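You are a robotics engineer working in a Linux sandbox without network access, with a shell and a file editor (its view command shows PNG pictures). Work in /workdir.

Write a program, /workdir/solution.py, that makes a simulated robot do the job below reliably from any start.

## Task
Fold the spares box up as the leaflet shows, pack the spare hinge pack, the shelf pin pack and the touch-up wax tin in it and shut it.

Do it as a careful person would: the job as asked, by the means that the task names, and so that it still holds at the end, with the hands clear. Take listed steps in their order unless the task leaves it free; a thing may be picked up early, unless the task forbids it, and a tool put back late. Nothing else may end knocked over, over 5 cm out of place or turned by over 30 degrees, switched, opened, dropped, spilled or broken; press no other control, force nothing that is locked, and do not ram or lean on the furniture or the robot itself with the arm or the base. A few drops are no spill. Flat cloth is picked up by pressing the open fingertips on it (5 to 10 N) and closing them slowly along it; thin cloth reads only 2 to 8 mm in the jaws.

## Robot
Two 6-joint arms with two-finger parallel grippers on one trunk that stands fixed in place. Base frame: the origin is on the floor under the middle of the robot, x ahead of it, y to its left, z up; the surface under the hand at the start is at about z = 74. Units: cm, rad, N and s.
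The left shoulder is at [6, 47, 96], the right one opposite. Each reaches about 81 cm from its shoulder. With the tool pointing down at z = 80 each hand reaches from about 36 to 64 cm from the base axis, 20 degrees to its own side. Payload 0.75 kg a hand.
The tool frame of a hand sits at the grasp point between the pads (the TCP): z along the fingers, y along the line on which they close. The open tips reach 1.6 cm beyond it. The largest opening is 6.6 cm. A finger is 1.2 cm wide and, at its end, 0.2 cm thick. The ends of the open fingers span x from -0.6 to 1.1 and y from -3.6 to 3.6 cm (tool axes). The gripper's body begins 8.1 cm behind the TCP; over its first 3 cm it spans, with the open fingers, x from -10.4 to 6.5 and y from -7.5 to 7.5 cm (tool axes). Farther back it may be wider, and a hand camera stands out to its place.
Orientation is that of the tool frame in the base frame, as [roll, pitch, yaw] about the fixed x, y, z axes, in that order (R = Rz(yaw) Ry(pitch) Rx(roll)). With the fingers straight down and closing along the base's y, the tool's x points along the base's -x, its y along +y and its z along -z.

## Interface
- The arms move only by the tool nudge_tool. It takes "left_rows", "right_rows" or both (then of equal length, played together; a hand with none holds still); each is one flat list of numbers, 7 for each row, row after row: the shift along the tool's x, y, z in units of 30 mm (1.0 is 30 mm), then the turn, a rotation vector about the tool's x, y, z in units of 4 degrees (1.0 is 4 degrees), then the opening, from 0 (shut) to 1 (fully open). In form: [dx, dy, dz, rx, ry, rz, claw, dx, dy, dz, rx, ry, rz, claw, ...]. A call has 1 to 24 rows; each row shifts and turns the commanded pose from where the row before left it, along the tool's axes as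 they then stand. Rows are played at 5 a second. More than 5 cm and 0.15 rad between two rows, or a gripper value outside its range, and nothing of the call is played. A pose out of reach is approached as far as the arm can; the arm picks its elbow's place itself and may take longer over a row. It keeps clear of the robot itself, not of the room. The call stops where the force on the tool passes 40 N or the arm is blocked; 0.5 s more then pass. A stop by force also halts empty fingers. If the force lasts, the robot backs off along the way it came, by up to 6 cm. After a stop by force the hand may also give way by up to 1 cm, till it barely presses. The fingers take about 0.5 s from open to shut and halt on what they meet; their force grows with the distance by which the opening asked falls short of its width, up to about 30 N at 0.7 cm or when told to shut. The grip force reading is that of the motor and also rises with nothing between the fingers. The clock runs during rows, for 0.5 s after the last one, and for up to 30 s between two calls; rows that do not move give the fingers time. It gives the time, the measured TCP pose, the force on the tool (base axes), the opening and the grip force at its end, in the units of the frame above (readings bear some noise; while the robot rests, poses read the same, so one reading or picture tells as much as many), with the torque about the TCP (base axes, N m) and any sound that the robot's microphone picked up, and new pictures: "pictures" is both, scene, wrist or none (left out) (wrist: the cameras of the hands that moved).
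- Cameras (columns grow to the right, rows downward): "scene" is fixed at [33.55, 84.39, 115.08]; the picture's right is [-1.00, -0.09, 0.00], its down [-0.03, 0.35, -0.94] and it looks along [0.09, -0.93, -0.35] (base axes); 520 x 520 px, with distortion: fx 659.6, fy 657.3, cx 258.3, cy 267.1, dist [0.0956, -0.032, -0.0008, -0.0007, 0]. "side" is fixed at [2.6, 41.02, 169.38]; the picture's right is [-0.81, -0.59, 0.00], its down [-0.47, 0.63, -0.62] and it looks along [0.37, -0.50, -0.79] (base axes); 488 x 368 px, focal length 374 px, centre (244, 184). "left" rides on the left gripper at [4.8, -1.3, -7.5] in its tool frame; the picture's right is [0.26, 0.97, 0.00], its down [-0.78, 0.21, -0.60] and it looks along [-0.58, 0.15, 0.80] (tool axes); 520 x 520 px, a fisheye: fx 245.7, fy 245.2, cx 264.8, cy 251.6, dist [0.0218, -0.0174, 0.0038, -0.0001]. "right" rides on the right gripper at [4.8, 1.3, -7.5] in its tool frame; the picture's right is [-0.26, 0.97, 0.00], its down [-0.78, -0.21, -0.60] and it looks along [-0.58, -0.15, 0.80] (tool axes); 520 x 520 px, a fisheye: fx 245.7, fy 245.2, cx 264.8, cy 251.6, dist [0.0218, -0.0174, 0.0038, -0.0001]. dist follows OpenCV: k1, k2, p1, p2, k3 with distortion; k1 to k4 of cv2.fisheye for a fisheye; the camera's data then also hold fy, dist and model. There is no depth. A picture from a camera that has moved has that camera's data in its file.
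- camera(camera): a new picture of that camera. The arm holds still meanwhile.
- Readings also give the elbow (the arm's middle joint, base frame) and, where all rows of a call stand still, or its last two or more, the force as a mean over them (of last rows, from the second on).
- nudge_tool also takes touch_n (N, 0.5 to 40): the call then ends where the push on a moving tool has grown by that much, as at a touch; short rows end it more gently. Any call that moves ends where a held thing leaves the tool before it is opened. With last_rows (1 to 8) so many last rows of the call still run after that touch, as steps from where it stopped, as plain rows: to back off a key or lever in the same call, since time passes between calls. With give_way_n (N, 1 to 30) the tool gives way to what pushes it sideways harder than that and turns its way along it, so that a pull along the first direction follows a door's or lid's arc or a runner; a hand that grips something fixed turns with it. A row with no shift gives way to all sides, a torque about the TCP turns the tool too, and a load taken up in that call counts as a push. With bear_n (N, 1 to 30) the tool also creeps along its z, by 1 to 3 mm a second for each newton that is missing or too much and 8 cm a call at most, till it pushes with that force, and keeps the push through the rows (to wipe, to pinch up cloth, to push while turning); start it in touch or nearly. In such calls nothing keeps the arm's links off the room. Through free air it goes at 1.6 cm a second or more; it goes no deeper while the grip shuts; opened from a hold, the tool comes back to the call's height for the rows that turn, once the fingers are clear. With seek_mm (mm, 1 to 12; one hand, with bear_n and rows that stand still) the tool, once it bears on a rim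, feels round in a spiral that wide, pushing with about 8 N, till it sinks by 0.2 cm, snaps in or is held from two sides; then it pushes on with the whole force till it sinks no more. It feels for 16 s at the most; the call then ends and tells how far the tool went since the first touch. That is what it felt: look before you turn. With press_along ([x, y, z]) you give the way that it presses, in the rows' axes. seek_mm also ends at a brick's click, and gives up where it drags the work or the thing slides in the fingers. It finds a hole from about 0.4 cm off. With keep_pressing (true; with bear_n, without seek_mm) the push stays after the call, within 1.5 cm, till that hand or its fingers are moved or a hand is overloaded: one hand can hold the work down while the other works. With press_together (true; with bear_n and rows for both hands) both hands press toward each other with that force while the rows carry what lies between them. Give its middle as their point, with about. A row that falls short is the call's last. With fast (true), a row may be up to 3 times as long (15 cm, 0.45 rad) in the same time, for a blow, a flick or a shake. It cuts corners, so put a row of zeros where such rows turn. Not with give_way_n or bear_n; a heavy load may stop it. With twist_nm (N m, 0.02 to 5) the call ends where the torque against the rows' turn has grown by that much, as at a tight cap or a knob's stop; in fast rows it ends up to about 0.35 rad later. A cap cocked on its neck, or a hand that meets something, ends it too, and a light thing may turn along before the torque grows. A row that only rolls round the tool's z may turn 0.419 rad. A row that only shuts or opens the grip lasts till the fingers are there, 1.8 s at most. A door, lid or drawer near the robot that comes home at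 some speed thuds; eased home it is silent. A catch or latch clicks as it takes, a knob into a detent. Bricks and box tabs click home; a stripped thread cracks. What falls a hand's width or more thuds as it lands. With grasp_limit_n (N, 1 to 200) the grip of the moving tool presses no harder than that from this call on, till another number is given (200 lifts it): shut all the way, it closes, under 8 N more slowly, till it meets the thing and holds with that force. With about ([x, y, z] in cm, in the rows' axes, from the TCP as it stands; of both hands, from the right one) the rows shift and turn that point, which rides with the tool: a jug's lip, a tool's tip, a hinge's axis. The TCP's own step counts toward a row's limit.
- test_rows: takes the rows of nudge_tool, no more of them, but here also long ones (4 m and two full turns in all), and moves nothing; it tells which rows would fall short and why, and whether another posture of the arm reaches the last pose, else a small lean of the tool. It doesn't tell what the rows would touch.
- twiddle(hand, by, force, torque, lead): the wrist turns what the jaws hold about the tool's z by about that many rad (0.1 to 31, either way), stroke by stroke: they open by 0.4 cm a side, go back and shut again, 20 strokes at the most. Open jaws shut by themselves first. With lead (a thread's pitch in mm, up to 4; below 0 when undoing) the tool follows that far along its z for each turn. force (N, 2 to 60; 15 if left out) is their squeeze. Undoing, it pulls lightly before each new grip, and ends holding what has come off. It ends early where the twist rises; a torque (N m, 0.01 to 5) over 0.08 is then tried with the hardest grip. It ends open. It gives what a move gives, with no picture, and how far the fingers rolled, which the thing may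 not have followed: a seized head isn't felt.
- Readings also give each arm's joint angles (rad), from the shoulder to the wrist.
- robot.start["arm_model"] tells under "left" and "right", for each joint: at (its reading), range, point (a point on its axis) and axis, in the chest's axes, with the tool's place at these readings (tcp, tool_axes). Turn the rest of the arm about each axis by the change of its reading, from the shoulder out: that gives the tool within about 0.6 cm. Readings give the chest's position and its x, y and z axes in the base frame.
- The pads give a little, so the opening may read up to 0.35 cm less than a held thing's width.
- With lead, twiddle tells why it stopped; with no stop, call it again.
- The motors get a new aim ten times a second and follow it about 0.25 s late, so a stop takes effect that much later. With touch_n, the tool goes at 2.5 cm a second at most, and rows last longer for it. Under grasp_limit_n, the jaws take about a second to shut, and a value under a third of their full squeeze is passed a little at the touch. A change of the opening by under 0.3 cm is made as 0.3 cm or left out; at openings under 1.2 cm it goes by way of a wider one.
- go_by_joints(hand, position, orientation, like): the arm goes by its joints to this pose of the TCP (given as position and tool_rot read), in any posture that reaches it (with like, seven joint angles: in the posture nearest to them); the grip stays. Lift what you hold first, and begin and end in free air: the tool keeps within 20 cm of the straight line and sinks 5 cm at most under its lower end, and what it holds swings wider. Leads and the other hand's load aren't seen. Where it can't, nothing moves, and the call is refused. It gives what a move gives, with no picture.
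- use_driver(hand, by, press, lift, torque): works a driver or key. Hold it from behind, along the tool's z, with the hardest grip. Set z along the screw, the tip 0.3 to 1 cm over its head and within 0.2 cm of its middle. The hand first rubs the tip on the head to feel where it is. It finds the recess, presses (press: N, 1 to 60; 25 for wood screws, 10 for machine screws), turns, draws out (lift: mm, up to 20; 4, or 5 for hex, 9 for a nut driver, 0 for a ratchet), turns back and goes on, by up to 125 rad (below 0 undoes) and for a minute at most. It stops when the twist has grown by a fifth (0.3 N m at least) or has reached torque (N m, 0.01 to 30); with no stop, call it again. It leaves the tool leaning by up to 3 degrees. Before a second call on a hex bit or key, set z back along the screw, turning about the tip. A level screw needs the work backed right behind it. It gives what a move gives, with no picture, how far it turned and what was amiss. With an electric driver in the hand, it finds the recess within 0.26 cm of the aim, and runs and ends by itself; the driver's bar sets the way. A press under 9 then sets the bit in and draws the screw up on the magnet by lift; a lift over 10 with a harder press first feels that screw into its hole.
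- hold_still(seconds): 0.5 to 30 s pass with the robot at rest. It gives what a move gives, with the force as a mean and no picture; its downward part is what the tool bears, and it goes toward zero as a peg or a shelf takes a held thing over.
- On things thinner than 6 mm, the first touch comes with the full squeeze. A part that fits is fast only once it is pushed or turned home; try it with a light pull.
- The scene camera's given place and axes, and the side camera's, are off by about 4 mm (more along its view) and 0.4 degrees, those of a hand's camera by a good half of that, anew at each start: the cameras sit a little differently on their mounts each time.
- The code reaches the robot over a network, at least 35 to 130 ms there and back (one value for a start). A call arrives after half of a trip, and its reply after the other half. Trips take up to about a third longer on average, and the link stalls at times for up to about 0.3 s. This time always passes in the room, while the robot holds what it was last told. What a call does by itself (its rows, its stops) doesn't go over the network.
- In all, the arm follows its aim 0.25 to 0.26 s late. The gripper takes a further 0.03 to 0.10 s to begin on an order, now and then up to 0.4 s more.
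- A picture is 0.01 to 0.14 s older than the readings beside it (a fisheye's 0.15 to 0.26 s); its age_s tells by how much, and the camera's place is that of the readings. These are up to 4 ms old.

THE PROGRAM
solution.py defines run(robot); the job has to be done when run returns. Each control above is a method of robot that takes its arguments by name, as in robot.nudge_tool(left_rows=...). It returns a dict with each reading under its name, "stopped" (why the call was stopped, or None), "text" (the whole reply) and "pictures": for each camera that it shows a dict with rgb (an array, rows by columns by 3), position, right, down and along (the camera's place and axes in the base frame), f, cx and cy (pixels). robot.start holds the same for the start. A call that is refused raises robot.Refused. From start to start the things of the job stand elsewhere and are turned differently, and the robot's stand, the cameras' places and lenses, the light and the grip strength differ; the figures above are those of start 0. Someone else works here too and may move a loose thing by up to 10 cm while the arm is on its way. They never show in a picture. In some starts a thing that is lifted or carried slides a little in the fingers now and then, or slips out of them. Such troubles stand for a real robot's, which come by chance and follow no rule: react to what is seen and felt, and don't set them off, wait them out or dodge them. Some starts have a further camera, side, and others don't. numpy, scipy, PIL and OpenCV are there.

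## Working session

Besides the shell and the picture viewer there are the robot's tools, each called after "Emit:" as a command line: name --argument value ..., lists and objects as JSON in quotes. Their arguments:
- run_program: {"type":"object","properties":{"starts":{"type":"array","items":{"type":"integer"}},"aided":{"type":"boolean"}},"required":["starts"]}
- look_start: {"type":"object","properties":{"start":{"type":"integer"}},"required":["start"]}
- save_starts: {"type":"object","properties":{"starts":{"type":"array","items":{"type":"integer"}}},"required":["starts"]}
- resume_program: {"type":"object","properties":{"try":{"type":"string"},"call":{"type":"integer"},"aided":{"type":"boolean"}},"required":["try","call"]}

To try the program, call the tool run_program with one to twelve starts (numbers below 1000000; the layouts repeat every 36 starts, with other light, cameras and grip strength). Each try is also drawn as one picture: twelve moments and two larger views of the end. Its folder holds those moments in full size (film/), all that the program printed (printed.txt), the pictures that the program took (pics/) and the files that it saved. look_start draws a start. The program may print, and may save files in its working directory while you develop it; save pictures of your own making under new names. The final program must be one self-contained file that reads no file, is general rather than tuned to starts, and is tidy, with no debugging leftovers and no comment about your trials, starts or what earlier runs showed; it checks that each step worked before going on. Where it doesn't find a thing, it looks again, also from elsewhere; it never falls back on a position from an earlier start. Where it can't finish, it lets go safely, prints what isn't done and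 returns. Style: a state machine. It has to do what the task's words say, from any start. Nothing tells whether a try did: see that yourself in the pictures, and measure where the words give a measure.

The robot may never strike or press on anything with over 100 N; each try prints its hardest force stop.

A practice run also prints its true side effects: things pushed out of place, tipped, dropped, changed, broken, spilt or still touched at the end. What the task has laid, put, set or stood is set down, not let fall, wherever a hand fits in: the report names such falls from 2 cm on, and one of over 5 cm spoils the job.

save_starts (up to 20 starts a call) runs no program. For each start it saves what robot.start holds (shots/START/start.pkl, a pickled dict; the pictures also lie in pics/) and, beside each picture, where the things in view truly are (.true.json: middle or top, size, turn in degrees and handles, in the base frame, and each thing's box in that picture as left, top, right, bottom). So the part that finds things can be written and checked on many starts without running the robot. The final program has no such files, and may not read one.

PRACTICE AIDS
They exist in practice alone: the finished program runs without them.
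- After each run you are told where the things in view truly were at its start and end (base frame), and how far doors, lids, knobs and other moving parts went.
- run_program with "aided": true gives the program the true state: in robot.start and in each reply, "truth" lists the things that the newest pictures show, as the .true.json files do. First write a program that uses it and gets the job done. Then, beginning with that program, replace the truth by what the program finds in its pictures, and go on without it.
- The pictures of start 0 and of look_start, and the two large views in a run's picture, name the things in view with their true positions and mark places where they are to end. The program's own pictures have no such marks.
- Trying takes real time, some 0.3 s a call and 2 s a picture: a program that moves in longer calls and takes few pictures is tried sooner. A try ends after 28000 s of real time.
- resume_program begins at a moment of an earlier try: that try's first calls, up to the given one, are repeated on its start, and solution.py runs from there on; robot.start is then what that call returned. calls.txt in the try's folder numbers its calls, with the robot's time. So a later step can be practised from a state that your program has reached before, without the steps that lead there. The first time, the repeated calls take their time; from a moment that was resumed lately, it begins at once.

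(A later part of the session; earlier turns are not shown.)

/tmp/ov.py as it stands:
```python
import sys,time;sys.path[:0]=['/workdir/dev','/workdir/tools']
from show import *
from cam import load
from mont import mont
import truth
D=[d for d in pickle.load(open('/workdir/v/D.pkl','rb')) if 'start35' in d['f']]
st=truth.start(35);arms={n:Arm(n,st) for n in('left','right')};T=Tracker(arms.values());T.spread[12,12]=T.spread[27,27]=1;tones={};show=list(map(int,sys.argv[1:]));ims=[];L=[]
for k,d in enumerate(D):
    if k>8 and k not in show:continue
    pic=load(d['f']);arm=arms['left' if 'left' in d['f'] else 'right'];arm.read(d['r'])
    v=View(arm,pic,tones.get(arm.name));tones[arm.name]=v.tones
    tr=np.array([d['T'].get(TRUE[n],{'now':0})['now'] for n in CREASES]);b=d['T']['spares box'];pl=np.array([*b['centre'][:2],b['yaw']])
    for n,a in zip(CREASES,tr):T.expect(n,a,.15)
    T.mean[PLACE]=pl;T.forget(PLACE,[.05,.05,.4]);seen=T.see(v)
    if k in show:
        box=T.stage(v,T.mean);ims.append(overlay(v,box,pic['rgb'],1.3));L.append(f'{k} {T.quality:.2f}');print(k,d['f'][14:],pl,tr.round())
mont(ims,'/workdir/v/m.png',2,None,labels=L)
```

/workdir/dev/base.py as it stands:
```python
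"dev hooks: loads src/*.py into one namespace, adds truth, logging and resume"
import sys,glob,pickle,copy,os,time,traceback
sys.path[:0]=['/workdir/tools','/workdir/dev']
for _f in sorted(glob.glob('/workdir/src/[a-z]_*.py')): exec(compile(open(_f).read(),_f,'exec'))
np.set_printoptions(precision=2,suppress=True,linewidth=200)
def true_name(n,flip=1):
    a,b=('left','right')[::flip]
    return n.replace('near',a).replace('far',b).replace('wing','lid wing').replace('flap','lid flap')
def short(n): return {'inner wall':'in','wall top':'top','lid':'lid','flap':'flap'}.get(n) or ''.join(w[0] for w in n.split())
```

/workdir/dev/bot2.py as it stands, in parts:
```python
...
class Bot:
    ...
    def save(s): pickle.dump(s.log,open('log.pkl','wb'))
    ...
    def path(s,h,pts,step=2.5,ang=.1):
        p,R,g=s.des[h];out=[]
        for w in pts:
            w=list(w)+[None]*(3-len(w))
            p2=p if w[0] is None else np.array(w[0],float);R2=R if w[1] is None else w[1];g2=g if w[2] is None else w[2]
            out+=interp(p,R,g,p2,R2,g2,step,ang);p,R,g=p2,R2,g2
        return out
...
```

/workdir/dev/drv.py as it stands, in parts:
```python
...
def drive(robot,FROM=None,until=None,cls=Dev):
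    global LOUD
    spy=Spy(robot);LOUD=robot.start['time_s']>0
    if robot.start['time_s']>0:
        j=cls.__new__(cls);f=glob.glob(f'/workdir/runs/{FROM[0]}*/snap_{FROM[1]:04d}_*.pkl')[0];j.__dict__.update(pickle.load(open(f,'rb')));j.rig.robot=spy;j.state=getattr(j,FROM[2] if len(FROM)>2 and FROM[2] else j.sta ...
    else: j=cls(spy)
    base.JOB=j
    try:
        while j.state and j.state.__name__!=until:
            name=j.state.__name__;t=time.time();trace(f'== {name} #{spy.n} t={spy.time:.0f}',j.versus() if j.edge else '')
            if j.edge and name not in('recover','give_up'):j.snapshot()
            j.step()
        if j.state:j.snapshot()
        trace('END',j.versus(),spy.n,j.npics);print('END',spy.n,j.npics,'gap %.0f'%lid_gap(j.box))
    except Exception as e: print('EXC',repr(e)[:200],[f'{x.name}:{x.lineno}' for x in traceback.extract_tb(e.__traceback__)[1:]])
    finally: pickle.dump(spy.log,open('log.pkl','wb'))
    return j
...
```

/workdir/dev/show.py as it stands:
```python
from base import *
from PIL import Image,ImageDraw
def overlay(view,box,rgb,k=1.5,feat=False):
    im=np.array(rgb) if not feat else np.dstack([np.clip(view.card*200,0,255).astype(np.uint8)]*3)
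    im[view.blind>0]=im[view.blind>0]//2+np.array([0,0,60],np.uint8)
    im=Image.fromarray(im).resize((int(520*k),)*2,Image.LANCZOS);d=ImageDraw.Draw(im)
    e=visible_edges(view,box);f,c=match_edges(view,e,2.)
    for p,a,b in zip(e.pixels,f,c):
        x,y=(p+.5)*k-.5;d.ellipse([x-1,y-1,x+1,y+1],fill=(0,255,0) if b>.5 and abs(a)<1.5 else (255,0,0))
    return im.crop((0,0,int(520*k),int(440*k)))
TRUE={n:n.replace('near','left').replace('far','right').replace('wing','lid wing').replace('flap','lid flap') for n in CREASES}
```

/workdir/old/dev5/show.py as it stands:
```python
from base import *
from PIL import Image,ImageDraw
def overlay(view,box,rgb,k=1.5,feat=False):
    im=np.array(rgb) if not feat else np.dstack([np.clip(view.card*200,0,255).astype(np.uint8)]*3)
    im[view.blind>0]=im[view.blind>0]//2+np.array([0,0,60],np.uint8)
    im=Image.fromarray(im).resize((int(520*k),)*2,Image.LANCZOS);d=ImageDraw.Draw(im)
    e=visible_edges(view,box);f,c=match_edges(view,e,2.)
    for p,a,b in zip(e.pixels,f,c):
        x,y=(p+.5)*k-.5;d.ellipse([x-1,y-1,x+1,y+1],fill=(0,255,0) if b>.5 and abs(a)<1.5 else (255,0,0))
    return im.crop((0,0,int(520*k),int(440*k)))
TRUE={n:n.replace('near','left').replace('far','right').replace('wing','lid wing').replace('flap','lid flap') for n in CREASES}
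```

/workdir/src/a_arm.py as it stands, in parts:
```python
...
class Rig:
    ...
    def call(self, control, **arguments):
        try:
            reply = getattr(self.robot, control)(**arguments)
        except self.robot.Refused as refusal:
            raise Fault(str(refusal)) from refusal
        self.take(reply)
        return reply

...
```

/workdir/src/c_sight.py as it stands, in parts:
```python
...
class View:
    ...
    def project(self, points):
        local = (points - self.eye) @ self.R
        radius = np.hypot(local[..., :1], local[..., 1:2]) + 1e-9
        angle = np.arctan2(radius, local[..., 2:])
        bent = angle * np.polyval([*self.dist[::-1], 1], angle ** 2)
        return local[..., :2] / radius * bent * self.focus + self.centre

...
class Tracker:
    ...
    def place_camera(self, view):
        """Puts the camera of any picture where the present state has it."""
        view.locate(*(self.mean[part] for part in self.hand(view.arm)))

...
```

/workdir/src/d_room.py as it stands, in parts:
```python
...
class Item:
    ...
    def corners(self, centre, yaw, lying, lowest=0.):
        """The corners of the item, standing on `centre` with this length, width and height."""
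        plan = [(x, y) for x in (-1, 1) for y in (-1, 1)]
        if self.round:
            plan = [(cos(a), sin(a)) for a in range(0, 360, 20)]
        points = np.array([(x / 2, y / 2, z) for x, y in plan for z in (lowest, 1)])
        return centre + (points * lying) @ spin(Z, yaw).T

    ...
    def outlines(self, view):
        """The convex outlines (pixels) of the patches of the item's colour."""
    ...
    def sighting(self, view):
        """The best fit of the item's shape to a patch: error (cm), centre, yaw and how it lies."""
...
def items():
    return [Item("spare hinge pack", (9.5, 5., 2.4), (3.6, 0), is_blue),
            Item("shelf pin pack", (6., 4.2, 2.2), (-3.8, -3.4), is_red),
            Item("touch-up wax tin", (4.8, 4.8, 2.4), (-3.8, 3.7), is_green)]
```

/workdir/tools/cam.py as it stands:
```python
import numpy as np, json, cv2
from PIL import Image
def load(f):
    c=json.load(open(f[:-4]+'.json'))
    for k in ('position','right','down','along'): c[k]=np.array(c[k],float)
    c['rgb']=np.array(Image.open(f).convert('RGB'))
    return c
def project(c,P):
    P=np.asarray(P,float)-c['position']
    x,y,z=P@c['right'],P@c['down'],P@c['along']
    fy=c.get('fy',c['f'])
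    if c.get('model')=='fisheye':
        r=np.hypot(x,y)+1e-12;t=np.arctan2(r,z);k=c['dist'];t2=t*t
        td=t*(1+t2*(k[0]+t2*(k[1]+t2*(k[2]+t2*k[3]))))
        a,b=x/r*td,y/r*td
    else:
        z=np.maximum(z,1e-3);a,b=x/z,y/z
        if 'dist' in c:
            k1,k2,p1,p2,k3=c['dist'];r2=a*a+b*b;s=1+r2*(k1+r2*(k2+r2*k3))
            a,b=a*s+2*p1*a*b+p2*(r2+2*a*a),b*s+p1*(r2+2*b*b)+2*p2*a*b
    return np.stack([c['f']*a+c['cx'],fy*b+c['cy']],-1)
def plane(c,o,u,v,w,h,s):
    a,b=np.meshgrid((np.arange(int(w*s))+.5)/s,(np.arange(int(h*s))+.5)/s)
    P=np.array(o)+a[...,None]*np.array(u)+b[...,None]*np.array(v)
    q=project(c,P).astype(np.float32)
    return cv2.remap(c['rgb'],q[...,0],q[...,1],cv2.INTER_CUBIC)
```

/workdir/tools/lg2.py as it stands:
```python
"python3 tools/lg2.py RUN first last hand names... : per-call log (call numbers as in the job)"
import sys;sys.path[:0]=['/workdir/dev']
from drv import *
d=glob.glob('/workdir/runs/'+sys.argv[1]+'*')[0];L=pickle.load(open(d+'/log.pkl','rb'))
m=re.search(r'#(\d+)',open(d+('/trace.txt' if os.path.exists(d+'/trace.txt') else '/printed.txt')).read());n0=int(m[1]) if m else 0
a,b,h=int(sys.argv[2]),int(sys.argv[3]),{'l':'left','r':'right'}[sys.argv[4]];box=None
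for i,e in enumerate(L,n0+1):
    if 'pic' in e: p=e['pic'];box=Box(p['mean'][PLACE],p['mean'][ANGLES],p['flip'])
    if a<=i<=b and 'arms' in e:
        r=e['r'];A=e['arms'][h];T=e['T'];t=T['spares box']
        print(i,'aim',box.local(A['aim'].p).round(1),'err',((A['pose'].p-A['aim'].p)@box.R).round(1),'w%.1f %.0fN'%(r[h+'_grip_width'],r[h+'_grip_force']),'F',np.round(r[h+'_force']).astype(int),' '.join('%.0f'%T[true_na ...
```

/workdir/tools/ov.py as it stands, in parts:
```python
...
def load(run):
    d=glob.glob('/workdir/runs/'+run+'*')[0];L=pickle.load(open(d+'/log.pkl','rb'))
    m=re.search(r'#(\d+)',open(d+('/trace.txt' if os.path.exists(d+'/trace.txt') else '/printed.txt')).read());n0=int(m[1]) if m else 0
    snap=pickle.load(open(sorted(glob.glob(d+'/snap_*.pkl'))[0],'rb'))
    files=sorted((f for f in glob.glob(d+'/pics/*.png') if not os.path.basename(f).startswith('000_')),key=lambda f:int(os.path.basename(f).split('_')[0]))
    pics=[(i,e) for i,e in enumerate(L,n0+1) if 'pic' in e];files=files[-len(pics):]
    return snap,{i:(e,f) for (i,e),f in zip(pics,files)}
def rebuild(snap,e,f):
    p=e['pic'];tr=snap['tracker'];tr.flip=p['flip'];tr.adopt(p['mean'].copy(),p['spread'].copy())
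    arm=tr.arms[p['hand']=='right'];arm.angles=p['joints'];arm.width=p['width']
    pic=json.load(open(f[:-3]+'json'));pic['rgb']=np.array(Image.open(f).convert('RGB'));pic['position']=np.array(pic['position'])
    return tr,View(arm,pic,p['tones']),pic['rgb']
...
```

Emit:
run_program --starts '[20,14,34,3,32,10]' --aided true

```text
start 20: the program ran to its end; ended at 1880 s after 908 calls; force stops 1, the hardest at 40 N; side effects: none; picture: runs/072_start20/film.png
truly, at the start (base frame, cm): spares box middle [45.5, -1.0, 74.1], turned -179.0 degrees; spare hinge pack middle [74.0, -42.7, 75.2], turned 28.0 degrees; spares box inside top [45.5, -1.1, 74.3], turned -179.0 degrees; shelf pin pack middle [33.3, -40.6, 75.1], turned 68.0 degrees; touch-up wax tin middle [40.3, 36.6, 75.2], turned -94.0 degrees; spares box right front ear middle [32.9, 10.0, 74.1], turned to -0.0 degrees (shut 90.0, open 0.0); spares box right side middle [33.2, -1.3, 74.1], turned to 0.0 degrees (shut 90.0, open 0.0); spares box front wall middle [45.2, 10.4, 74.1], turned to -0.0 degrees (shut 90.0, open 0.0); spares box right lid wing middle [34.8, -23.7, 74.1], turned to 0.0 degrees (shut 90.0, open 0.0); spares box wall top middle [45.2, 13.4, 74.1], turned to -0.0 degrees (shut 90.0, open 0.0); spares box right back ear middle [33.5, -12.5, 74.1], turned to 0.0 degrees (shut 90.0, open 0.0); spares box inner wall middle [45.1, 16.3, 74.1], turned to -0.0 degrees (shut 90.0, open 0.0); spares box lid middle [46.1, -23.1, 74.1], turned to 0.0 degrees (shut 90.0, open 0.0); spares box back wall middle [45.8, -12.3, 74.1], turned to -0.0 degrees (shut 90.0, open 0.0); spares box lid flap middle [46.4, -33.4, 74.1], turned to 0.0 degrees (shut 90.0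, open 0.0); spares box left front ear middle [57.5, 10.6, 74.1], turned to -0.0 degrees (shut 90.0, open 0.0)
truly, at the end (base frame, cm): spares box middle [34.8, 0.4, 74.1], turned 176.0 degrees; spare hinge pack middle [38.4, -0.1, 75.5], turned 87.0 degrees; spares box inside top [34.8, 0.2, 74.3], turned 176.0 degrees; shelf pin pack middle [31.3, 4.0, 75.4], turned 87.0 degrees; touch-up wax tin middle [30.8, -3.7, 75.5], turned -176.0 degrees; spares box wall top middle [35.4, 8.7, 79.5], turned to 79.6 degrees (shut 90.0, open 0.0); spares box right front ear middle [28.7, 9.2, 76.8], turned to 89.6 degrees (shut 90.0, open 0.0); spares box front wall middle [35.4, 9.0, 76.8], turned to 89.6 degrees (shut 90.0, open 0.0); spares box inner wall middle [35.4, 8.3, 77.0], turned to 99.5 degrees (shut 90.0, open 0.0); spares box back wall middle [34.2, -8.4, 76.8], turned to 88.6 degrees (shut 90.0, open 0.0); spares box lid flap middle [35.3, 7.9, 76.8], turned to 87.1 degrees (shut 90.0, open 0.0); spares box right back ear middle [27.5, -7.4, 76.8], turned to 90.3 degrees (shut 90.0, open 0.0); spares box left back ear middle [40.9, -8.4, 76.8], turned to 90.4 degrees (shut 90.0, open 0.0); spares box left front ear middle [42.1, 8.2, 76.8], turned to 89.6 degrees (shut 90.0, open 0.0); spares box lid middle [34.8, -0.3, 79.2], turned to 92.8 degrees (shut 90.0, open 0.0); spares box right side middle [25.1, 1.0, 76.8], turned to 89.4 degrees (shut 90.0, open 0.0)
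truly, parts that move: spares box right front ear turns from 90 (shut) to 0 (open) degrees: -0 at the start, -61.5 to 143.4 on the way, 89.6 at the end; spares box right side turns from 90 (shut) to 0 (open) degrees: 0 at the start, 0 to 155.6 on the way, 89.4 at the end; spares box front wall turns from 90 (shut) to 0 (open) degrees: -0 at the start, -0.3 to 90.5 on the way, 89.6 at the end; spares box right lid wing turns from 90 (shut) to 0 (open) degrees: 0 at the start, 0 to 144.6 on the way, 88 at the end; spares box wall top turns from 90 (shut) to 0 (open) degrees: -0 at the start, -0.6 to 98.1 on the way, 79.6 at the end; spares box right back ear turns from 90 (shut) to 0 (open) degrees: 0 at the start, -61.4 to 143.7 on the way, 90.3 at the end; spares box inner wall turns from 90 (shut) to 0 (open) degrees: -0 at the start, -0 to 109.7 on the way, 99.5 at the end; spares box lid turns from 90 (shut) to 0 (open) degrees: 0 at the start, -4.5 to 92.8 on the way, 92.8 at the end
crease_inner_wall: stopped in row 12 (left hand): the force on the tool passed its limit at 40 N (the readings are from after the stop); the commanded pose is now the measured one
END 908 131 gap 0

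start 14: the program ran to its end; ended at 847 s after 408 calls; force stops 5, the hardest at 57 N; side effects: none; picture: runs/072_start14/film.png
truly, at the start (base frame, cm): spares box middle [29.4, -15.1, 74.1], turned -12.0 degrees; spare hinge pack middle [31.3, -45.2, 75.2], turned -39.0 degrees; spares box inside top [29.4, -14.9, 74.3], turned -12.0 degrees; shelf pin pack middle [44.6, -35.2, 75.1], turned -19.0 degrees; touch-up wax tin middle [27.9, 33.7, 75.2], turned -158.0 degrees; spares box inner wall middle [25.9, -32.0, 74.1], turned to -0.0 degrees (shut 90.0, open 0.0); spares box wall top middle [26.5, -29.1, 74.1], turned to -0.0 degrees (shut 90.0, open 0.0); spares box back wall middle [31.7, -4.0, 74.1], turned to -0.0 degrees (shut 90.0, open 0.0); spares box front wall middle [27.1, -26.2, 74.1], turned to -0.0 degrees (shut 90.0, open 0.0); spares box left back ear middle [19.6, -1.6, 74.1], turned to 0.0 degrees (shut 90.0, open 0.0); spares box lid middle [33.9, 6.6, 74.1], turned to 0.0 degrees (shut 90.0, open 0.0); spares box right front ear middle [39.2, -28.6, 74.1], turned to -0.0 degrees (shut 90.0, open 0.0); spares box left lid wing middle [22.9, 9.2, 74.1], turned to 0.0 degrees (shut 90.0, open 0.0); spares box left side middle [17.3, -12.6, 74.1], turned to 0.0 degrees (shut 90.0, open 0.0); spares box right back ear middle [43.7, -6.5, 74.1], turned to 0.0 degrees (shut 90.0, open 0.0); spares box left front ear middle [15.1, -23.6, 74.1], turned to -0.0 degrees (shut 90.0, open 0.0)
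truly, at the end (base frame, cm): spares box middle [29.7, -15.6, 74.2], turned -12.0 degrees; spare hinge pack middle [31.3, -45.2, 75.2], turned -39.0 degrees; spares box inside top [29.7, -15.4, 74.3], turned -12.0 degrees; shelf pin pack middle [44.6, -35.2, 75.1], turned -19.0 degrees; touch-up wax tin middle [27.9, 33.7, 75.2], turned -158.0 degrees; spares box inner wall middle [26.1, -32.4, 74.2], turned to 0.1 degrees (shut 90.0, open 0.0); spares box wall top middle [26.7, -29.6, 74.2], turned to 1.2 degrees (shut 90.0, open 0.0); spares box front wall middle [27.3, -26.7, 74.1], turned to 0.0 degrees (shut 90.0, open 0.0); spares box right front ear middle [39.3, -29.2, 74.2], turned to 0.5 degrees (shut 90.0, open 0.0); spares box left front ear middle [15.3, -24.0, 74.2], turned to 0.4 degrees (shut 90.0, open 0.0); spares box lid flap middle [36.4, 16.2, 74.2], turned to 0.1 degrees (shut 90.0, open 0.0); spares box right side middle [41.7, -18.2, 74.2], turned to 0.0 degrees (shut 90.0, open 0.0); spares box left side middle [17.6, -13.0, 74.2], turned to 0.1 degrees (shut 90.0, open 0.0); spares box left lid wing middle [23.3, 8.8, 74.2], turned to 0.1 degrees (shut 90.0, open 0.0); spares box lid middle [34.3, 6.1, 74.1], turned to 0.2 degrees (shut 90.0, open 0.0); spares box back wall middle [32.0, -4.5, 74.2], turned to -0.2 degrees (shut 90.0, open 0.0)
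truly, parts that move: spares box inner wall turns from 90 (shut) to 0 (open) degrees: -0 at the start, -0 to 0.1 on the way, 0.1 at the end; spares box wall top turns from 90 (shut) to 0 (open) degrees: -0 at the start, -0 to 1.2 on the way, 1.2 at the end; spares box back wall turns from 90 (shut) to 0 (open) degrees: -0 at the start, -0.2 to -0 on the way, -0.2 at the end; spares box front wall turns from 90 (shut) to 0 (open) degrees: -0 at the start, -0 to 0.1 on the way, 0 at the end; spares box left back ear turns from 90 (shut) to 0 (open) degrees: 0 at the start, 0 to 0 on the way, 0 at the end; spares box lid turns from 90 (shut) to 0 (open) degrees: 0 at the start, 0 to 0.2 on the way, 0.2 at the end; spares box right front ear turns from 90 (shut) to 0 (open) degrees: -0 at the start, -0 to 0.5 on the way, 0.5 at the end; spares box left lid wing turns from 90 (shut) to 0 (open) degrees: 0 at the start, 0 to 0.1 on the way, 0.1 at the end
survey: stopped in row 8 (right hand): the force on the tool passed its limit at 48 N (the readings are from after the stop); the commanded pose is now the measured one
survey: stopped in row 8 (right hand): the force on the tool passed its limit at 54 N (the readings are from after the stop); the commanded pose is now the measured one
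survey: stopped in row 8 (right hand): the force on the tool passed its limit at 49 N (the readings are from after the stop); the commanded pose is now the measured one
survey: stopped in row 8 (right hand): the force on the tool passed its limit at 57 N (the readings are from after the stop); the commanded pose is now the measured one
survey: stopped in row 8 (right hand): the force on the tool passed its limit at 50 N (the readings are from after the stop); the commanded pose is now the measured one
Not done: survey, sides, crease inner wall, ears, front wall, back wall, lid flaps, pack, lift lid, shut, tuck, check
END 408 92 gap 180

start 34: the program ran to its end; ended at 369 s after 200 calls; force stops 1, the hardest at 41 N; side effects: none; picture: runs/072_start34/film.png
truly, at the start (base frame, cm): spares box middle [39.0, 7.9, 74.1], turned 25.0 degrees; spare hinge pack middle [36.0, -34.0, 75.2], turned 92.0 degrees; spares box inside top [38.9, 8.0, 74.3], turned 25.0 degrees; shelf pin pack middle [45.8, -21.3, 75.1], turned -100.0 degrees; touch-up wax tin middle [48.7, 35.1, 75.2], turned -59.0 degrees; spares box left front ear middle [32.5, -7.5, 74.1], turned to -0.0 degrees (shut 90.0, open 0.0); spares box back wall middle [34.2, 18.1, 74.1], turned to -0.0 degrees (shut 90.0, open 0.0); spares box left back ear middle [23.1, 12.9, 74.1], turned to 0.0 degrees (shut 90.0, open 0.0); spares box left side middle [27.8, 2.7, 74.1], turned to 0.0 degrees (shut 90.0, open 0.0); spares box inner wall middle [46.2, -7.8, 74.1], turned to -0.0 degrees (shut 90.0, open 0.0); spares box wall top middle [45.0, -5.1, 74.1], turned to -0.0 degrees (shut 90.0, open 0.0); spares box front wall middle [43.7, -2.4, 74.1], turned to -0.0 degrees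 (shut 90.0, open 0.0); spares box lid middle [29.7, 27.9, 74.1], turned to 0.0 degrees (shut 90.0, open 0.0); spares box right back ear middle [45.4, 23.2, 74.1], turned to 0.0 degrees (shut 90.0, open 0.0); spares box right side middle [50.1, 13.0, 74.1], turned to 0.0 degrees (shut 90.0, open 0.0); spares box left lid wing middle [19.3, 23.5, 74.1], turned to 0.0 degrees (shut 90.0, open 0.0)
truly, at the end (base frame, cm): spares box middle [39.0, 7.8, 74.2], turned 25.0 degrees; spare hinge pack middle [36.0, -34.0, 75.2], turned 92.0 degrees; spares box inside top [38.9, 8.0, 74.3], turned 25.0 degrees; shelf pin pack middle [45.8, -21.3, 75.1], turned -100.0 degrees; touch-up wax tin middle [48.7, 35.1, 75.2], turned -59.0 degrees; spares box lid flap middle [25.3, 37.3, 74.2], turned to 0.2 degrees (shut 90.0, open 0.0); spares box right lid wing middle [39.7, 33.0, 74.2], turned to 0.1 degrees (shut 90.0, open 0.0); spares box lid middle [29.7, 27.9, 74.1], turned to 0.1 degrees (shut 90.0, open 0.0); spares box left lid wing middle [19.3, 23.5, 74.2], turned to 0.2 degrees (shut 90.0, open 0.0); spares box back wall middle [34.2, 18.1, 74.2], turned to -0.1 degrees (shut 90.0, open 0.0); spares box right back ear middle [45.4, 23.2, 74.2], turned to -0.0 degrees (shut 90.0, open 0.0); spares box left back ear middle [23.1, 12.9, 74.2], turned to -0.0 degrees (shut 90.0, open 0.0); spares box left front ear middle [32.5, -7.5, 74.2], turned to 0.0 degrees (shut 90.0, open 0.0); spares box right side middle [50.1, 13.0, 74.2], turned to 0.0 degrees (shut 90.0, open 0.0); spares box inner wall middle [46.2, -7.8, 74.2], turned to 0.0 degrees (shut 90.0, open 0.0); spares box left side middle [27.8, 2.7, 74.2], turned to 0.0 degrees (shut 90.0, open 0.0)
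truly, parts that move: spares box left front ear turns from 90 (shut) to 0 (open) degrees: -0 at the start, -0 to -0 on the way, 0 at the end; spares box back wall turns from 90 (shut) to 0 (open) degrees: -0 at the start, -0.1 to -0 on the way, -0.1 at the end; spares box left back ear turns from 90 (shut) to 0 (open) degrees: 0 at the start, 0 to 0 on the way, -0 at the end; spares box left side turns from 90 (shut) to 0 (open) degrees: 0 at the start, 0 to 0 on the way, 0 at the end; spares box inner wall turns from 90 (shut) to 0 (open) degrees: -0 at the start, -0 to -0 on the way, 0 at the end; spares box wall top turns from 90 (shut) to 0 (open) degrees: -0 at the start, -0 to -0 on the way, 0 at the end; spares box front wall turns from 90 (shut) to 0 (open) degrees: -0 at the start, -0 to -0 on the way, 0 at the end; spares box lid turns from 90 (shut) to 0 (open) degrees: 0 at the start, 0 to 0.1 on the way, 0.1 at the end
survey: stopped in row 9 (left hand): the force on the tool passed its limit at 41 N (the readings are from after the stop); the commanded pose is now the measured one
survey: can't find the blank
survey: can't find the blank
survey: can't find the blank
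survey: can't find the blank
Not done: survey, sides, crease inner wall, ears, front wall, back wall, lid flaps, pack, lift lid, shut, tuck, check
END 200 54 gap 180

start 3: the program ran to its end; ended at 736 s after 426 calls; force stops 0; side effects: none; picture: runs/072_start3/film.png
truly, at the start (base frame, cm): spares box middle [50.4, -1.0, 74.1], turned 5.0 degrees; spare hinge pack middle [38.2, -29.8, 75.2], turned -70.0 degrees; spares box inside top [50.4, -0.8, 74.3], turned 5.0 degrees; shelf pin pack middle [32.3, -16.8, 75.1], turned 3.0 degrees; touch-up wax tin middle [31.9, 44.7, 75.2], turned -160.0 degrees; spares box left front ear middle [39.2, -13.3, 74.1], turned to -0.0 degrees (shut 90.0, open 0.0); spares box inner wall middle [51.9, -18.2, 74.1], turned to -0.0 degrees (shut 90.0, open 0.0); spares box wall top middle [51.7, -15.3, 74.1], turned to -0.0 degrees (shut 90.0, open 0.0); spares box front wall middle [51.4, -12.3, 74.1], turned to -0.0 degrees (shut 90.0, open 0.0); spares box left back ear middle [37.2, 9.1, 74.1], turned to 0.0 degrees (shut 90.0, open 0.0); spares box left lid wing middle [37.3, 20.4, 74.1], turned to 0.0 degrees (shut 90.0, open 0.0); spares box left side middle [38.2, -2.1, 74.1], turned to 0.0 degrees (shut 90.0, open 0.0); spares box back wall middle [49.5, 10.3, 74.1], turned to -0.0 degrees (shut 90.0, open 0.0); spares box right front ear middle [63.7, -11.1, 74.1], turned to -0.0 degrees (shut 90.0, open 0.0); spares box lid middle [48.5, 21.0, 74.1], turned to 0.0 degrees (shut 90.0, open 0.0); spares box lid flap middle [47.6, 31.4, 74.1], turned to 0.0 degrees (shut 90.0, open 0.0)
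truly, at the end (base frame, cm): spares box middle [35.8, -1.8, 74.1], turned 7.0 degrees; spare hinge pack middle [38.2, -29.8, 75.2], turned -70.0 degrees; spares box inside top [35.8, -1.7, 74.3], turned 7.0 degrees; shelf pin pack middle [29.3, -42.2, 75.1], turned 2.0 degrees; touch-up wax tin middle [31.9, 44.7, 75.2], turned -160.0 degrees; spares box lid flap middle [32.1, 30.4, 74.2], turned to 0.1 degrees (shut 90.0, open 0.0); spares box lid middle [33.3, 20.2, 74.1], turned to -0.0 degrees (shut 90.0, open 0.0); spares box left lid wing middle [22.1, 19.2, 74.2], turned to 0.1 degrees (shut 90.0, open 0.0); spares box inner wall middle [37.8, -19.0, 74.2], turned to -0.0 degrees (shut 90.0, open 0.0); spares box right lid wing middle [44.4, 21.8, 74.2], turned to 0.1 degrees (shut 90.0, open 0.0); spares box wall top middle [37.4, -16.0, 74.2], turned to 0.2 degrees (shut 90.0, open 0.0); spares box left front ear middle [24.9, -14.4, 74.2], turned to 0.0 degrees (shut 90.0, open 0.0); spares box front wall middle [37.1, -13.1, 74.2], turned to 0.0 degrees (shut 90.0, open 0.0); spares box back wall middle [34.5, 9.4, 74.1], turned to 0.0 degrees (shut 90.0, open 0.0); spares box left back ear middle [22.3, 8.0, 74.2], turned to 0.2 degrees (shut 90.0, open 0.0); spares box right back ear middle [46.7, 10.8, 74.2], turned to 0.1 degrees (shut 90.0, open 0.0)
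truly, parts that move: spares box left front ear turns from 90 (shut) to 0 (open) degrees: -0 at the start, -0 to -0 on the way, 0 at the end; spares box inner wall turns from 90 (shut) to 0 (open) degrees: -0 at the start, -0 to -0 on the way, -0 at the end; spares box wall top turns from 90 (shut) to 0 (open) degrees: -0 at the start, -0 to 0.2 on the way, 0.2 at the end; spares box front wall turns from 90 (shut) to 0 (open) degrees: -0 at the start, -0 to -0 on the way, 0 at the end; spares box left back ear turns from 90 (shut) to 0 (open) degrees: 0 at the start, 0 to 0.2 on the way, 0.2 at the end; spares box left lid wing turns from 90 (shut) to 0 (open) degrees: 0 at the start, 0 to 0.1 on the way, 0.1 at the end; spares box left side turns from 90 (shut) to 0 (open) degrees: 0 at the start, 0 to 0.1 on the way, 0.1 at the end; spares box back wall turns from 90 (shut) to 0 (open) degrees: -0 at the start, -0 to -0 on the way, 0 at the end
sides: the spare hinge pack won't keep still
sides: the spare hinge pack won't keep still
sides: the spare hinge pack won't keep still
sides: the spare hinge pack won't keep still
sides: the spare hinge pack won't keep still
Not done: sides, crease inner wall, ears, front wall, back wall, lid flaps, pack, lift lid, shut, tuck, check
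END 426 120 gap 180

start 32: the program ran to its end; ended at 2098 s after 957 calls; force stops 0; side effects: none; picture: runs/072_start32/film.png
truly, at the start (base frame, cm): spares box middle [34.8, -5.7, 74.1], turned -2.0 degrees; spare hinge pack middle [48.5, -26.9, 75.2], turned 116.0 degrees; spares box inside top [34.8, -5.6, 74.3], turned -2.0 degrees; shelf pin pack middle [37.5, -36.5, 75.1], turned -5.0 degrees; touch-up wax tin middle [33.1, 34.0, 75.2], turned -14.0 degrees; spares box inner wall middle [34.1, -23.0, 74.1], turned to -0.0 degrees (shut 90.0, open 0.0); spares box wall top middle [34.2, -20.0, 74.1], turned to -0.0 degrees (shut 90.0, open 0.0); spares box front wall middle [34.3, -17.1, 74.1], turned to -0.0 degrees (shut 90.0, open 0.0); spares box right front ear middle [46.6, -17.5, 74.1], turned to -0.0 degrees (shut 90.0, open 0.0); spares box back wall middle [35.3, 5.6, 74.1], turned to -0.0 degrees (shut 90.0, open 0.0); spares box lid middle [35.7, 16.4, 74.1], turned to 0.0 degrees (shut 90.0, open 0.0); spares box left back ear middle [23.0, 6.0, 74.1], turned to 0.0 degrees (shut 90.0, open 0.0); spares box right back ear middle [47.6, 5.0, 74.1], turned to 0.0 degrees (shut 90.0, open 0.0); spares box left lid wing middle [24.5, 17.2, 74.1], turned to 0.0 degrees (shut 90.0, open 0.0); spares box left front ear middle [22.0, -16.5, 74.1], turned to -0.0 degrees (shut 90.0, open 0.0); spares box right lid wing middle [47.0, 16.2, 74.1], turned to 0.0 degrees (shut 90.0, open 0.0)
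truly, at the end (base frame, cm): spares box middle [37.9, -5.4, 74.1], turned -1.0 degrees; spare hinge pack middle [41.5, -5.6, 75.5], turned -90.0 degrees; spares box inside top [37.9, -5.3, 74.3], turned -1.0 degrees; shelf pin pack middle [34.2, -8.1, 75.4], turned 89.0 degrees; touch-up wax tin middle [33.9, -2.1, 75.5], turned -46.0 degrees; spares box wall top middle [37.8, -13.8, 79.5], turned to 83.2 degrees (shut 90.0, open 0.0); spares box left front ear middle [31.1, -13.7, 76.8], turned to 89.6 degrees (shut 90.0, open 0.0); spares box front wall middle [37.8, -14.1, 76.8], turned to 89.5 degrees (shut 90.0, open 0.0); spares box inner wall middle [37.8, -13.4, 76.9], turned to 96.0 degrees (shut 90.0, open 0.0); spares box lid flap middle [37.8, -13.0, 76.8], turned to 88.0 degrees (shut 90.0, open 0.0); spares box right front ear middle [44.5, -13.8, 76.8], turned to 89.6 degrees (shut 90.0, open 0.0); spares box left side middle [28.2, -5.3, 76.8], turned to 89.7 degrees (shut 90.0, open 0.0); spares box left lid wing middle [28.6, -5.1, 77.1], turned to 88.1 degrees (shut 90.0, open 0.0); spares box lid middle [37.9, -4.9, 79.2], turned to 92.1 degrees (shut 90.0, open 0.0); spares box left back ear middle [31.2, 3.0, 76.8], turned to 89.6 degrees (shut 90.0, open 0.0); spares box back wall middle [38.0, 3.2, 76.8], turned to 89.5 degrees (shut 90.0, open 0.0)
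truly, parts that move: spares box inner wall turns from 90 (shut) to 0 (open) degrees: -0 at the start, -0 to 109.5 on the way, 96 at the end; spares box wall top turns from 90 (shut) to 0 (open) degrees: -0 at the start, -0 to 104.6 on the way, 83.2 at the end; spares box front wall turns from 90 (shut) to 0 (open) degrees: -0 at the start, -0.8 to 90 on the way, 89.5 at the end; spares box right front ear turns from 90 (shut) to 0 (open) degrees: -0 at the start, -26.5 to 146.7 on the way, 89.6 at the end; spares box back wall turns from 90 (shut) to 0 (open) degrees: -0 at the start, -0.1 to 90.5 on the way, 89.5 at the end; spares box lid turns from 90 (shut) to 0 (open) degrees: 0 at the start, -3 to 92.1 on the way, 92.1 at the end; spares box left back ear turns from 90 (shut) to 0 (open) degrees: 0 at the start, -62.8 to 146.4 on the way, 89.6 at the end; spares box right back ear turns from 90 (shut) to 0 (open) degrees: 0 at the start, -26.4 to 146.6 on the way, 89.6 at the end
tuck: can't make out the lid and the flap
recover: can't make out the box
END 957 150 gap -1

start 10: the program ran to its end; ended at 1936 s after 904 calls; force stops 0; side effects: none; picture: runs/072_start10/film.png
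truly, at the start (base frame, cm): spares box middle [44.3, -11.0, 74.1], turned 19.0 degrees; spare hinge pack middle [67.2, -35.3, 75.2], turned -145.0 degrees; spares box inside top [44.2, -10.9, 74.3], turned 19.0 degrees; shelf pin pack middle [40.3, -42.5, 75.1], turned 70.0 degrees; touch-up wax tin middle [52.2, 31.3, 75.2], turned -49.0 degrees; spares box left front ear middle [36.4, -25.7, 74.1], turned to -0.0 degrees (shut 90.0, open 0.0); spares box inner wall middle [50.0, -27.3, 74.1], turned to -0.0 degrees (shut 90.0, open 0.0); spares box wall top middle [49.0, -24.5, 74.1], turned to -0.0 degrees (shut 90.0, open 0.0); spares box front wall middle [48.0, -21.7, 74.1], turned to -0.0 degrees (shut 90.0, open 0.0); spares box left side middle [32.7, -15.1, 74.1], turned to 0.0 degrees (shut 90.0, open 0.0); spares box left lid wing middle [26.2, 6.4, 74.1], turned to 0.0 degrees (shut 90.0, open 0.0); spares box lid middle [36.9, 9.8, 74.1], turned to 0.0 degrees (shut 90.0, open 0.0); spares box right front ear middle [59.6, -17.5, 74.1], turned to -0.0 degrees (shut 90.0, open 0.0); spares box left back ear middle [28.9, -4.5, 74.1], turned to 0.0 degrees (shut 90.0, open 0.0); spares box back wall middle [40.5, -0.4, 74.1], turned to -0.0 degrees (shut 90.0, open 0.0); spares box lid flap middle [33.5, 19.6, 74.1], turned to 0.0 degrees (shut 90.0, open 0.0)
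truly, at the end (base frame, cm): spares box middle [39.5, -7.9, 74.1], turned -5.0 degrees; spare hinge pack middle [42.8, -8.7, 75.5], turned -95.0 degrees; spares box inside top [39.5, -7.8, 74.3], turned -5.0 degrees; shelf pin pack middle [35.4, -11.0, 75.4], turned 85.0 degrees; touch-up wax tin middle [35.7, -4.2, 75.5], turned -134.0 degrees; spares box wall top middle [38.8, -16.3, 79.5], turned to 76.2 degrees (shut 90.0, open 0.0); spares box left front ear middle [32.1, -15.7, 76.8], turned to 89.6 degrees (shut 90.0, open 0.0); spares box front wall middle [38.8, -16.6, 76.8], turned to 89.6 degrees (shut 90.0, open 0.0); spares box inner wall middle [38.8, -15.9, 77.0], turned to 102.9 degrees (shut 90.0, open 0.0); spares box lid flap middle [38.9, -15.4, 76.8], turned to 86.2 degrees (shut 90.0, open 0.0); spares box right front ear middle [45.5, -16.8, 76.8], turned to 89.6 degrees (shut 90.0, open 0.0); spares box lid middle [39.5, -7.2, 79.2], turned to 93.6 degrees (shut 90.0, open 0.0); spares box left side middle [29.8, -7.1, 76.8], turned to 89.5 degrees (shut 90.0, open 0.0); spares box left lid wing middle [30.3, -6.8, 77.2], turned to 88.0 degrees (shut 90.0, open 0.0); spares box right lid wing middle [48.5, -8.3, 77.2], turned to 93.6 degrees (shut 90.0, open 0.0); spares box right side middle [49.1, -8.7, 76.8], turned to 89.5 degrees (shut 90.0, open 0.0)
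truly, parts that move: spares box left front ear turns from 90 (shut) to 0 (open) degrees: -0 at the start, -48.3 to 142.8 on the way, 89.6 at the end; spares box inner wall turns from 90 (shut) to 0 (open) degrees: -0 at the start, -0 to 109.8 on the way, 102.9 at the end; spares box wall top turns from 90 (shut) to 0 (open) degrees: -0 at the start, -0 to 101.2 on the way, 76.2 at the end; spares box front wall turns from 90 (shut) to 0 (open) degrees: -0 at the start, -0.3 to 90.5 on the way, 89.6 at the end; spares box left side turns from 90 (shut) to 0 (open) degrees: 0 at the start, 0 to 151.8 on the way, 89.5 at the end; spares box left lid wing turns from 90 (shut) to 0 (open) degrees: 0 at the start, 0 to 145.4 on the way, 88 at the end; spares box lid turns from 90 (shut) to 0 (open) degrees: 0 at the start, -1.6 to 93.6 on the way, 93.6 at the end; spares box right front ear turns from 90 (shut) to 0 (open) degrees: -0 at the start, -27.9 to 144.8 on the way, 89.6 at the end
END 904 135 gap -1
```

```bash
cd /workdir; head -12 runs/072_start14/trace.txt | cut -c1-250; head -12 runs/072_start34/trace.txt | cut -c1-250;  head -30 runs/072_start3/trace.txt | cut -c1-200
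```

```text
== survey #0 t=0 
#76 FAULT stopped in row 8 (right hand): the force on the tool passed its limit at 48 N (the readings are from after the stop); the commanded pose is now the me ['survey:94', 'calibrate:75', 'go:246', 'play:243', 'play:355']
== recover #76 t=158  @30.0,-15.3,-12 e0.5,-0.0,-0
== survey #80 t=163  @30.0,-15.3,-12 e0.5,-0.0,-0
#156 FAULT stopped in row 8 (right hand): the force on the tool passed its limit at 54 N (the readings are from after the stop); the commanded pose is now the me ['survey:94', 'calibrate:75', 'go:246', 'play:243', 'play:355']
== recover #156 t=325  @30.1,-15.5,-12 e0.6,-0.2,-0
== survey #160 t=330  @30.1,-15.5,-12 e0.6,-0.2,-0
#236 FAULT stopped in row 8 (right hand): the force on the tool passed its limit at 49 N (the readings are from after the stop); the commanded pose is now the me ['survey:94', 'calibrate:75', 'go:246', 'play:243', 'play:355']
== recover #236 t=492  @30.0,-15.6,-13 e0.5,-0.2,-1
== survey #240 t=497  @30.0,-15.6,-13 e0.5,-0.2,-1
#316 FAULT stopped in row 8 (right hand): the force on the tool passed its limit at 57 N (the readings are from after the stop); the commanded pose is now the me ['survey:94', 'calibrate:75', 'go:246', 'play:243', 'play:355']
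== recover #316 t=662  @30.1,-15.7,-13 e0.5,-0.2,-1
== survey #0 t=0 
#52 FAULT stopped in row 9 (left hand): the force on the tool passed its limit at 41 N (the readings are from after the stop); the commanded pose is now the mea ['survey:94', 'calibrate:75', 'go:246', 'play:243', 'play:355']
== recover #52 t=97  @39.1,7.6,25 e0.1,-0.2,-0
== survey #56 t=102  @39.1,7.6,25 e0.1,-0.2,-0
#89 FAULT can't find the blank ['survey:91']
== recover #89 t=163  @39.1,7.6,25 e0.1,-0.2,-0
== survey #91 t=166  @39.1,7.6,25 e0.1,-0.2,-0
#125 FAULT can't find the blank ['survey:91']
== recover #125 t=229  @39.1,7.6,25 e0.1,-0.2,-0
== survey #127 t=232  @39.1,7.6,25 e0.1,-0.2,-0
#161 FAULT can't find the blank ['survey:91']
== recover #161 t=296  @39.1,7.6,25 e0.1,-0.2,-0
== survey #0 t=0 
== sides #78 t=151  @50.8,-1.0,5 e0.1,-0.0,0
#78 aside shelf pin pack
#81   sight pin 0.04 [0.3  0.16] -1 
#84   sight pin 0.04 [0.29 0.21] -1 
#93 drag l [31.5 -2.   5.1]
#111   look l 2p q0.87  @36.1,-1.8,7 e0.3,-0.0,-0
#111 aside spare hinge pack
#116   sight hinge 0.20 [ 0.5  -0.08] -2 
#119   sight hinge 0.46 [ 0.72 -0.34] -5 
#122   sight hinge 0.34 [ 0.62 -0.39] -4 
#125   sight hinge 0.10 [ 0.28 -0.04] 0 
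#129   sight hinge 0.47 [ 1.01 -2.39] -10 (5.0, 2.4, 9.5)
#132   sight hinge 0.31 [ 0.69 -0.05] -5 
#135   sight hinge 0.07 [0.3  0.16] 0 
#138   sight hinge 0.45 [ 0.85 -2.32] -10 (5.0, 2.4, 9.5)
#141   sight hinge 0.26 [ 0.63 -0.04] -4 
#144   sight hinge 0.37 [ 0.74 -0.2 ] -4 
#147   sight hinge 0.09 [ 0.41 -0.09] -1 
#150   sight hinge 0.45 [ 0.89 -2.53] -10 (5.0, 2.4, 9.5)
#153   sight hinge 0.29 [ 0.63 -0.05] -5 
#156   sight hinge 0.41 [ 0.78 -0.2 ] -5 
#159   sight hinge 0.09 [ 0.41 -0.1 ] -1 
#162   sight hinge 0.47 [ 0.88 -2.5 ] -10 (5.0, 2.4, 9.5)
#165   sight hinge 0.27 [ 0.65 -0.04] -4 
#168   sight hinge 0.40 [ 0.77 -0.2 ] -5 
#171   sight hinge 0.09 [ 0.43 -0.09] -1 
#171 FAULT the spare hinge pack won't keep still ['sides:138', 'arrange:319', 'put_aside:55', 'put_aside:453', '__enter__:141', 'in_hand:440', 'pick:408']
== recover #171 t=313  @36.1,-1.8,7 e0.3,-0.0,-0
#177   look l 1p q0.93  @36.0,-1.8,6 e0.2,0.0,-1
```

View /workdir/runs/072_start14/film.png

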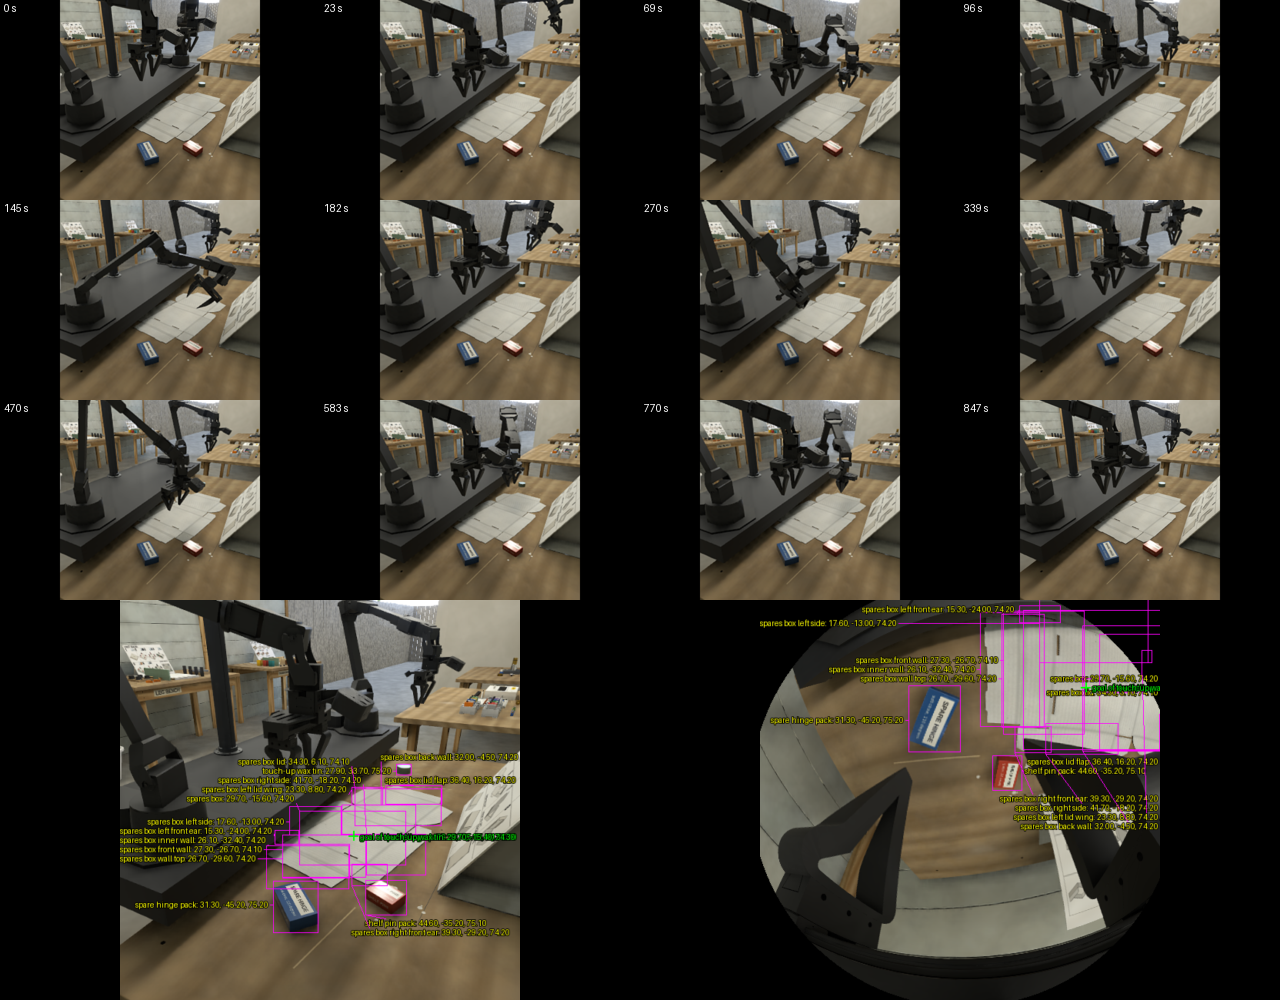

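```bash
cd /workdir && cat > tools/iv.py <<'E'
"python3 tools/iv.py RUN item call... : item masks -> v/a.png"
import sys;sys.path[:0]=['/workdir/tools']
from ov import *
snap,P=load(sys.argv[1]);ims=[]
for c in sys.argv[3:]:
    e,f=P[int(c)];tr,v,rgb=rebuild(snap,e,f);tr.place_camera(v);it=[i for i in items() if sys.argv[2] in i.name][0]
    t=e['T'][it.name];px=v.project(np.array([*t['centre'][:2],TABLE+1])).astype(int)
    im=cv2.resize(np.ascontiguousarray(rgb),None,fx=2,fy=2,interpolation=cv2.INTER_NEAREST)
    for o in it.outlines(v): cv2.polylines(im,[(o*2+1).astype(np.int32)],True,(255,255,0))
    s=it.sighting(v);print(c,'%.2f'%s[0],s[3])
    if s[1] is not None: cv2.polylines(im,[cv2.convexHull((v.project(it.corners(*s[1:]))*2+1).astype(np.int32))],True,(255,0,255))
    im=np.pad(im,((200,200),(200,200),(0,0)));ims.append(im[px[1]*2:px[1]*2+400,px[0]*2:px[0]*2+400])
Image.fromarray(np.hstack(ims)).save('/workdir/v/a.png')
E
python3 tools/iv.py 072_start3/ hinge 129 132 135 2>&1 | tail -4; ls runs | grep 072
```

```text
  File "/workdir/tools/ov.py", line 6, in load
    d=glob.glob('/workdir/runs/'+run+'*')[0];L=pickle.load(open(d+'/log.pkl','rb'))
                                                           ~~~~^^^^^^^^^^^^^^^^^^^
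FileNotFoundError: [Errno 2] No such file or directory: '/workdir/runs/072_start3/film/log.pkl'
072_start10
072_start14
072_start20
072_start3
072_start32
072_start34
```

View /workdir/v/a.png

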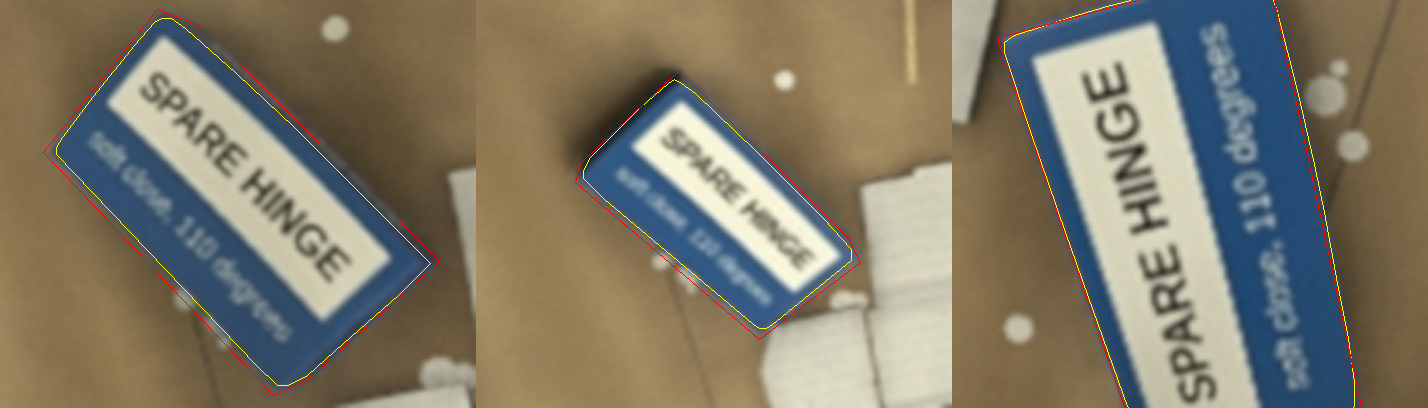

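```bash
cd /workdir && sed -i "s#glob.glob('/workdir/runs/'+run+'\*')\[0\]#sorted(glob.glob('/workdir/runs/'+run+'*'))[0]#" tools/ov.py && sed -i "s#glob.glob('/workdir/runs/'+sys.argv\[1\]+'\*')\[0\]#sorted(glob.glob('/workdir/runs/'+sys.argv[1]+'*'))[0]#" tools/lg2.py && sed -i "s#f=glob.glob(f'/workdir/runs/{FROM\[0\]}\*/snap_{FROM\[1\]:04d}_\*.pkl')\[0\]#f=sorted(glob.glob(f'/workdir/runs/{FROM[0]}*/snap_{FROM[1]:04d}_*.pkl'))[0]#" dev/drv.py && python3 tools/iv.py 072_start3 hinge 129 132 135 2>&1 | tail -4
```

```text
129 0.47 (5.0, 2.4, 9.5)
132 0.31 (9.5, 5.0, 2.4)
135 0.07 (9.5, 5.0, 2.4)
```

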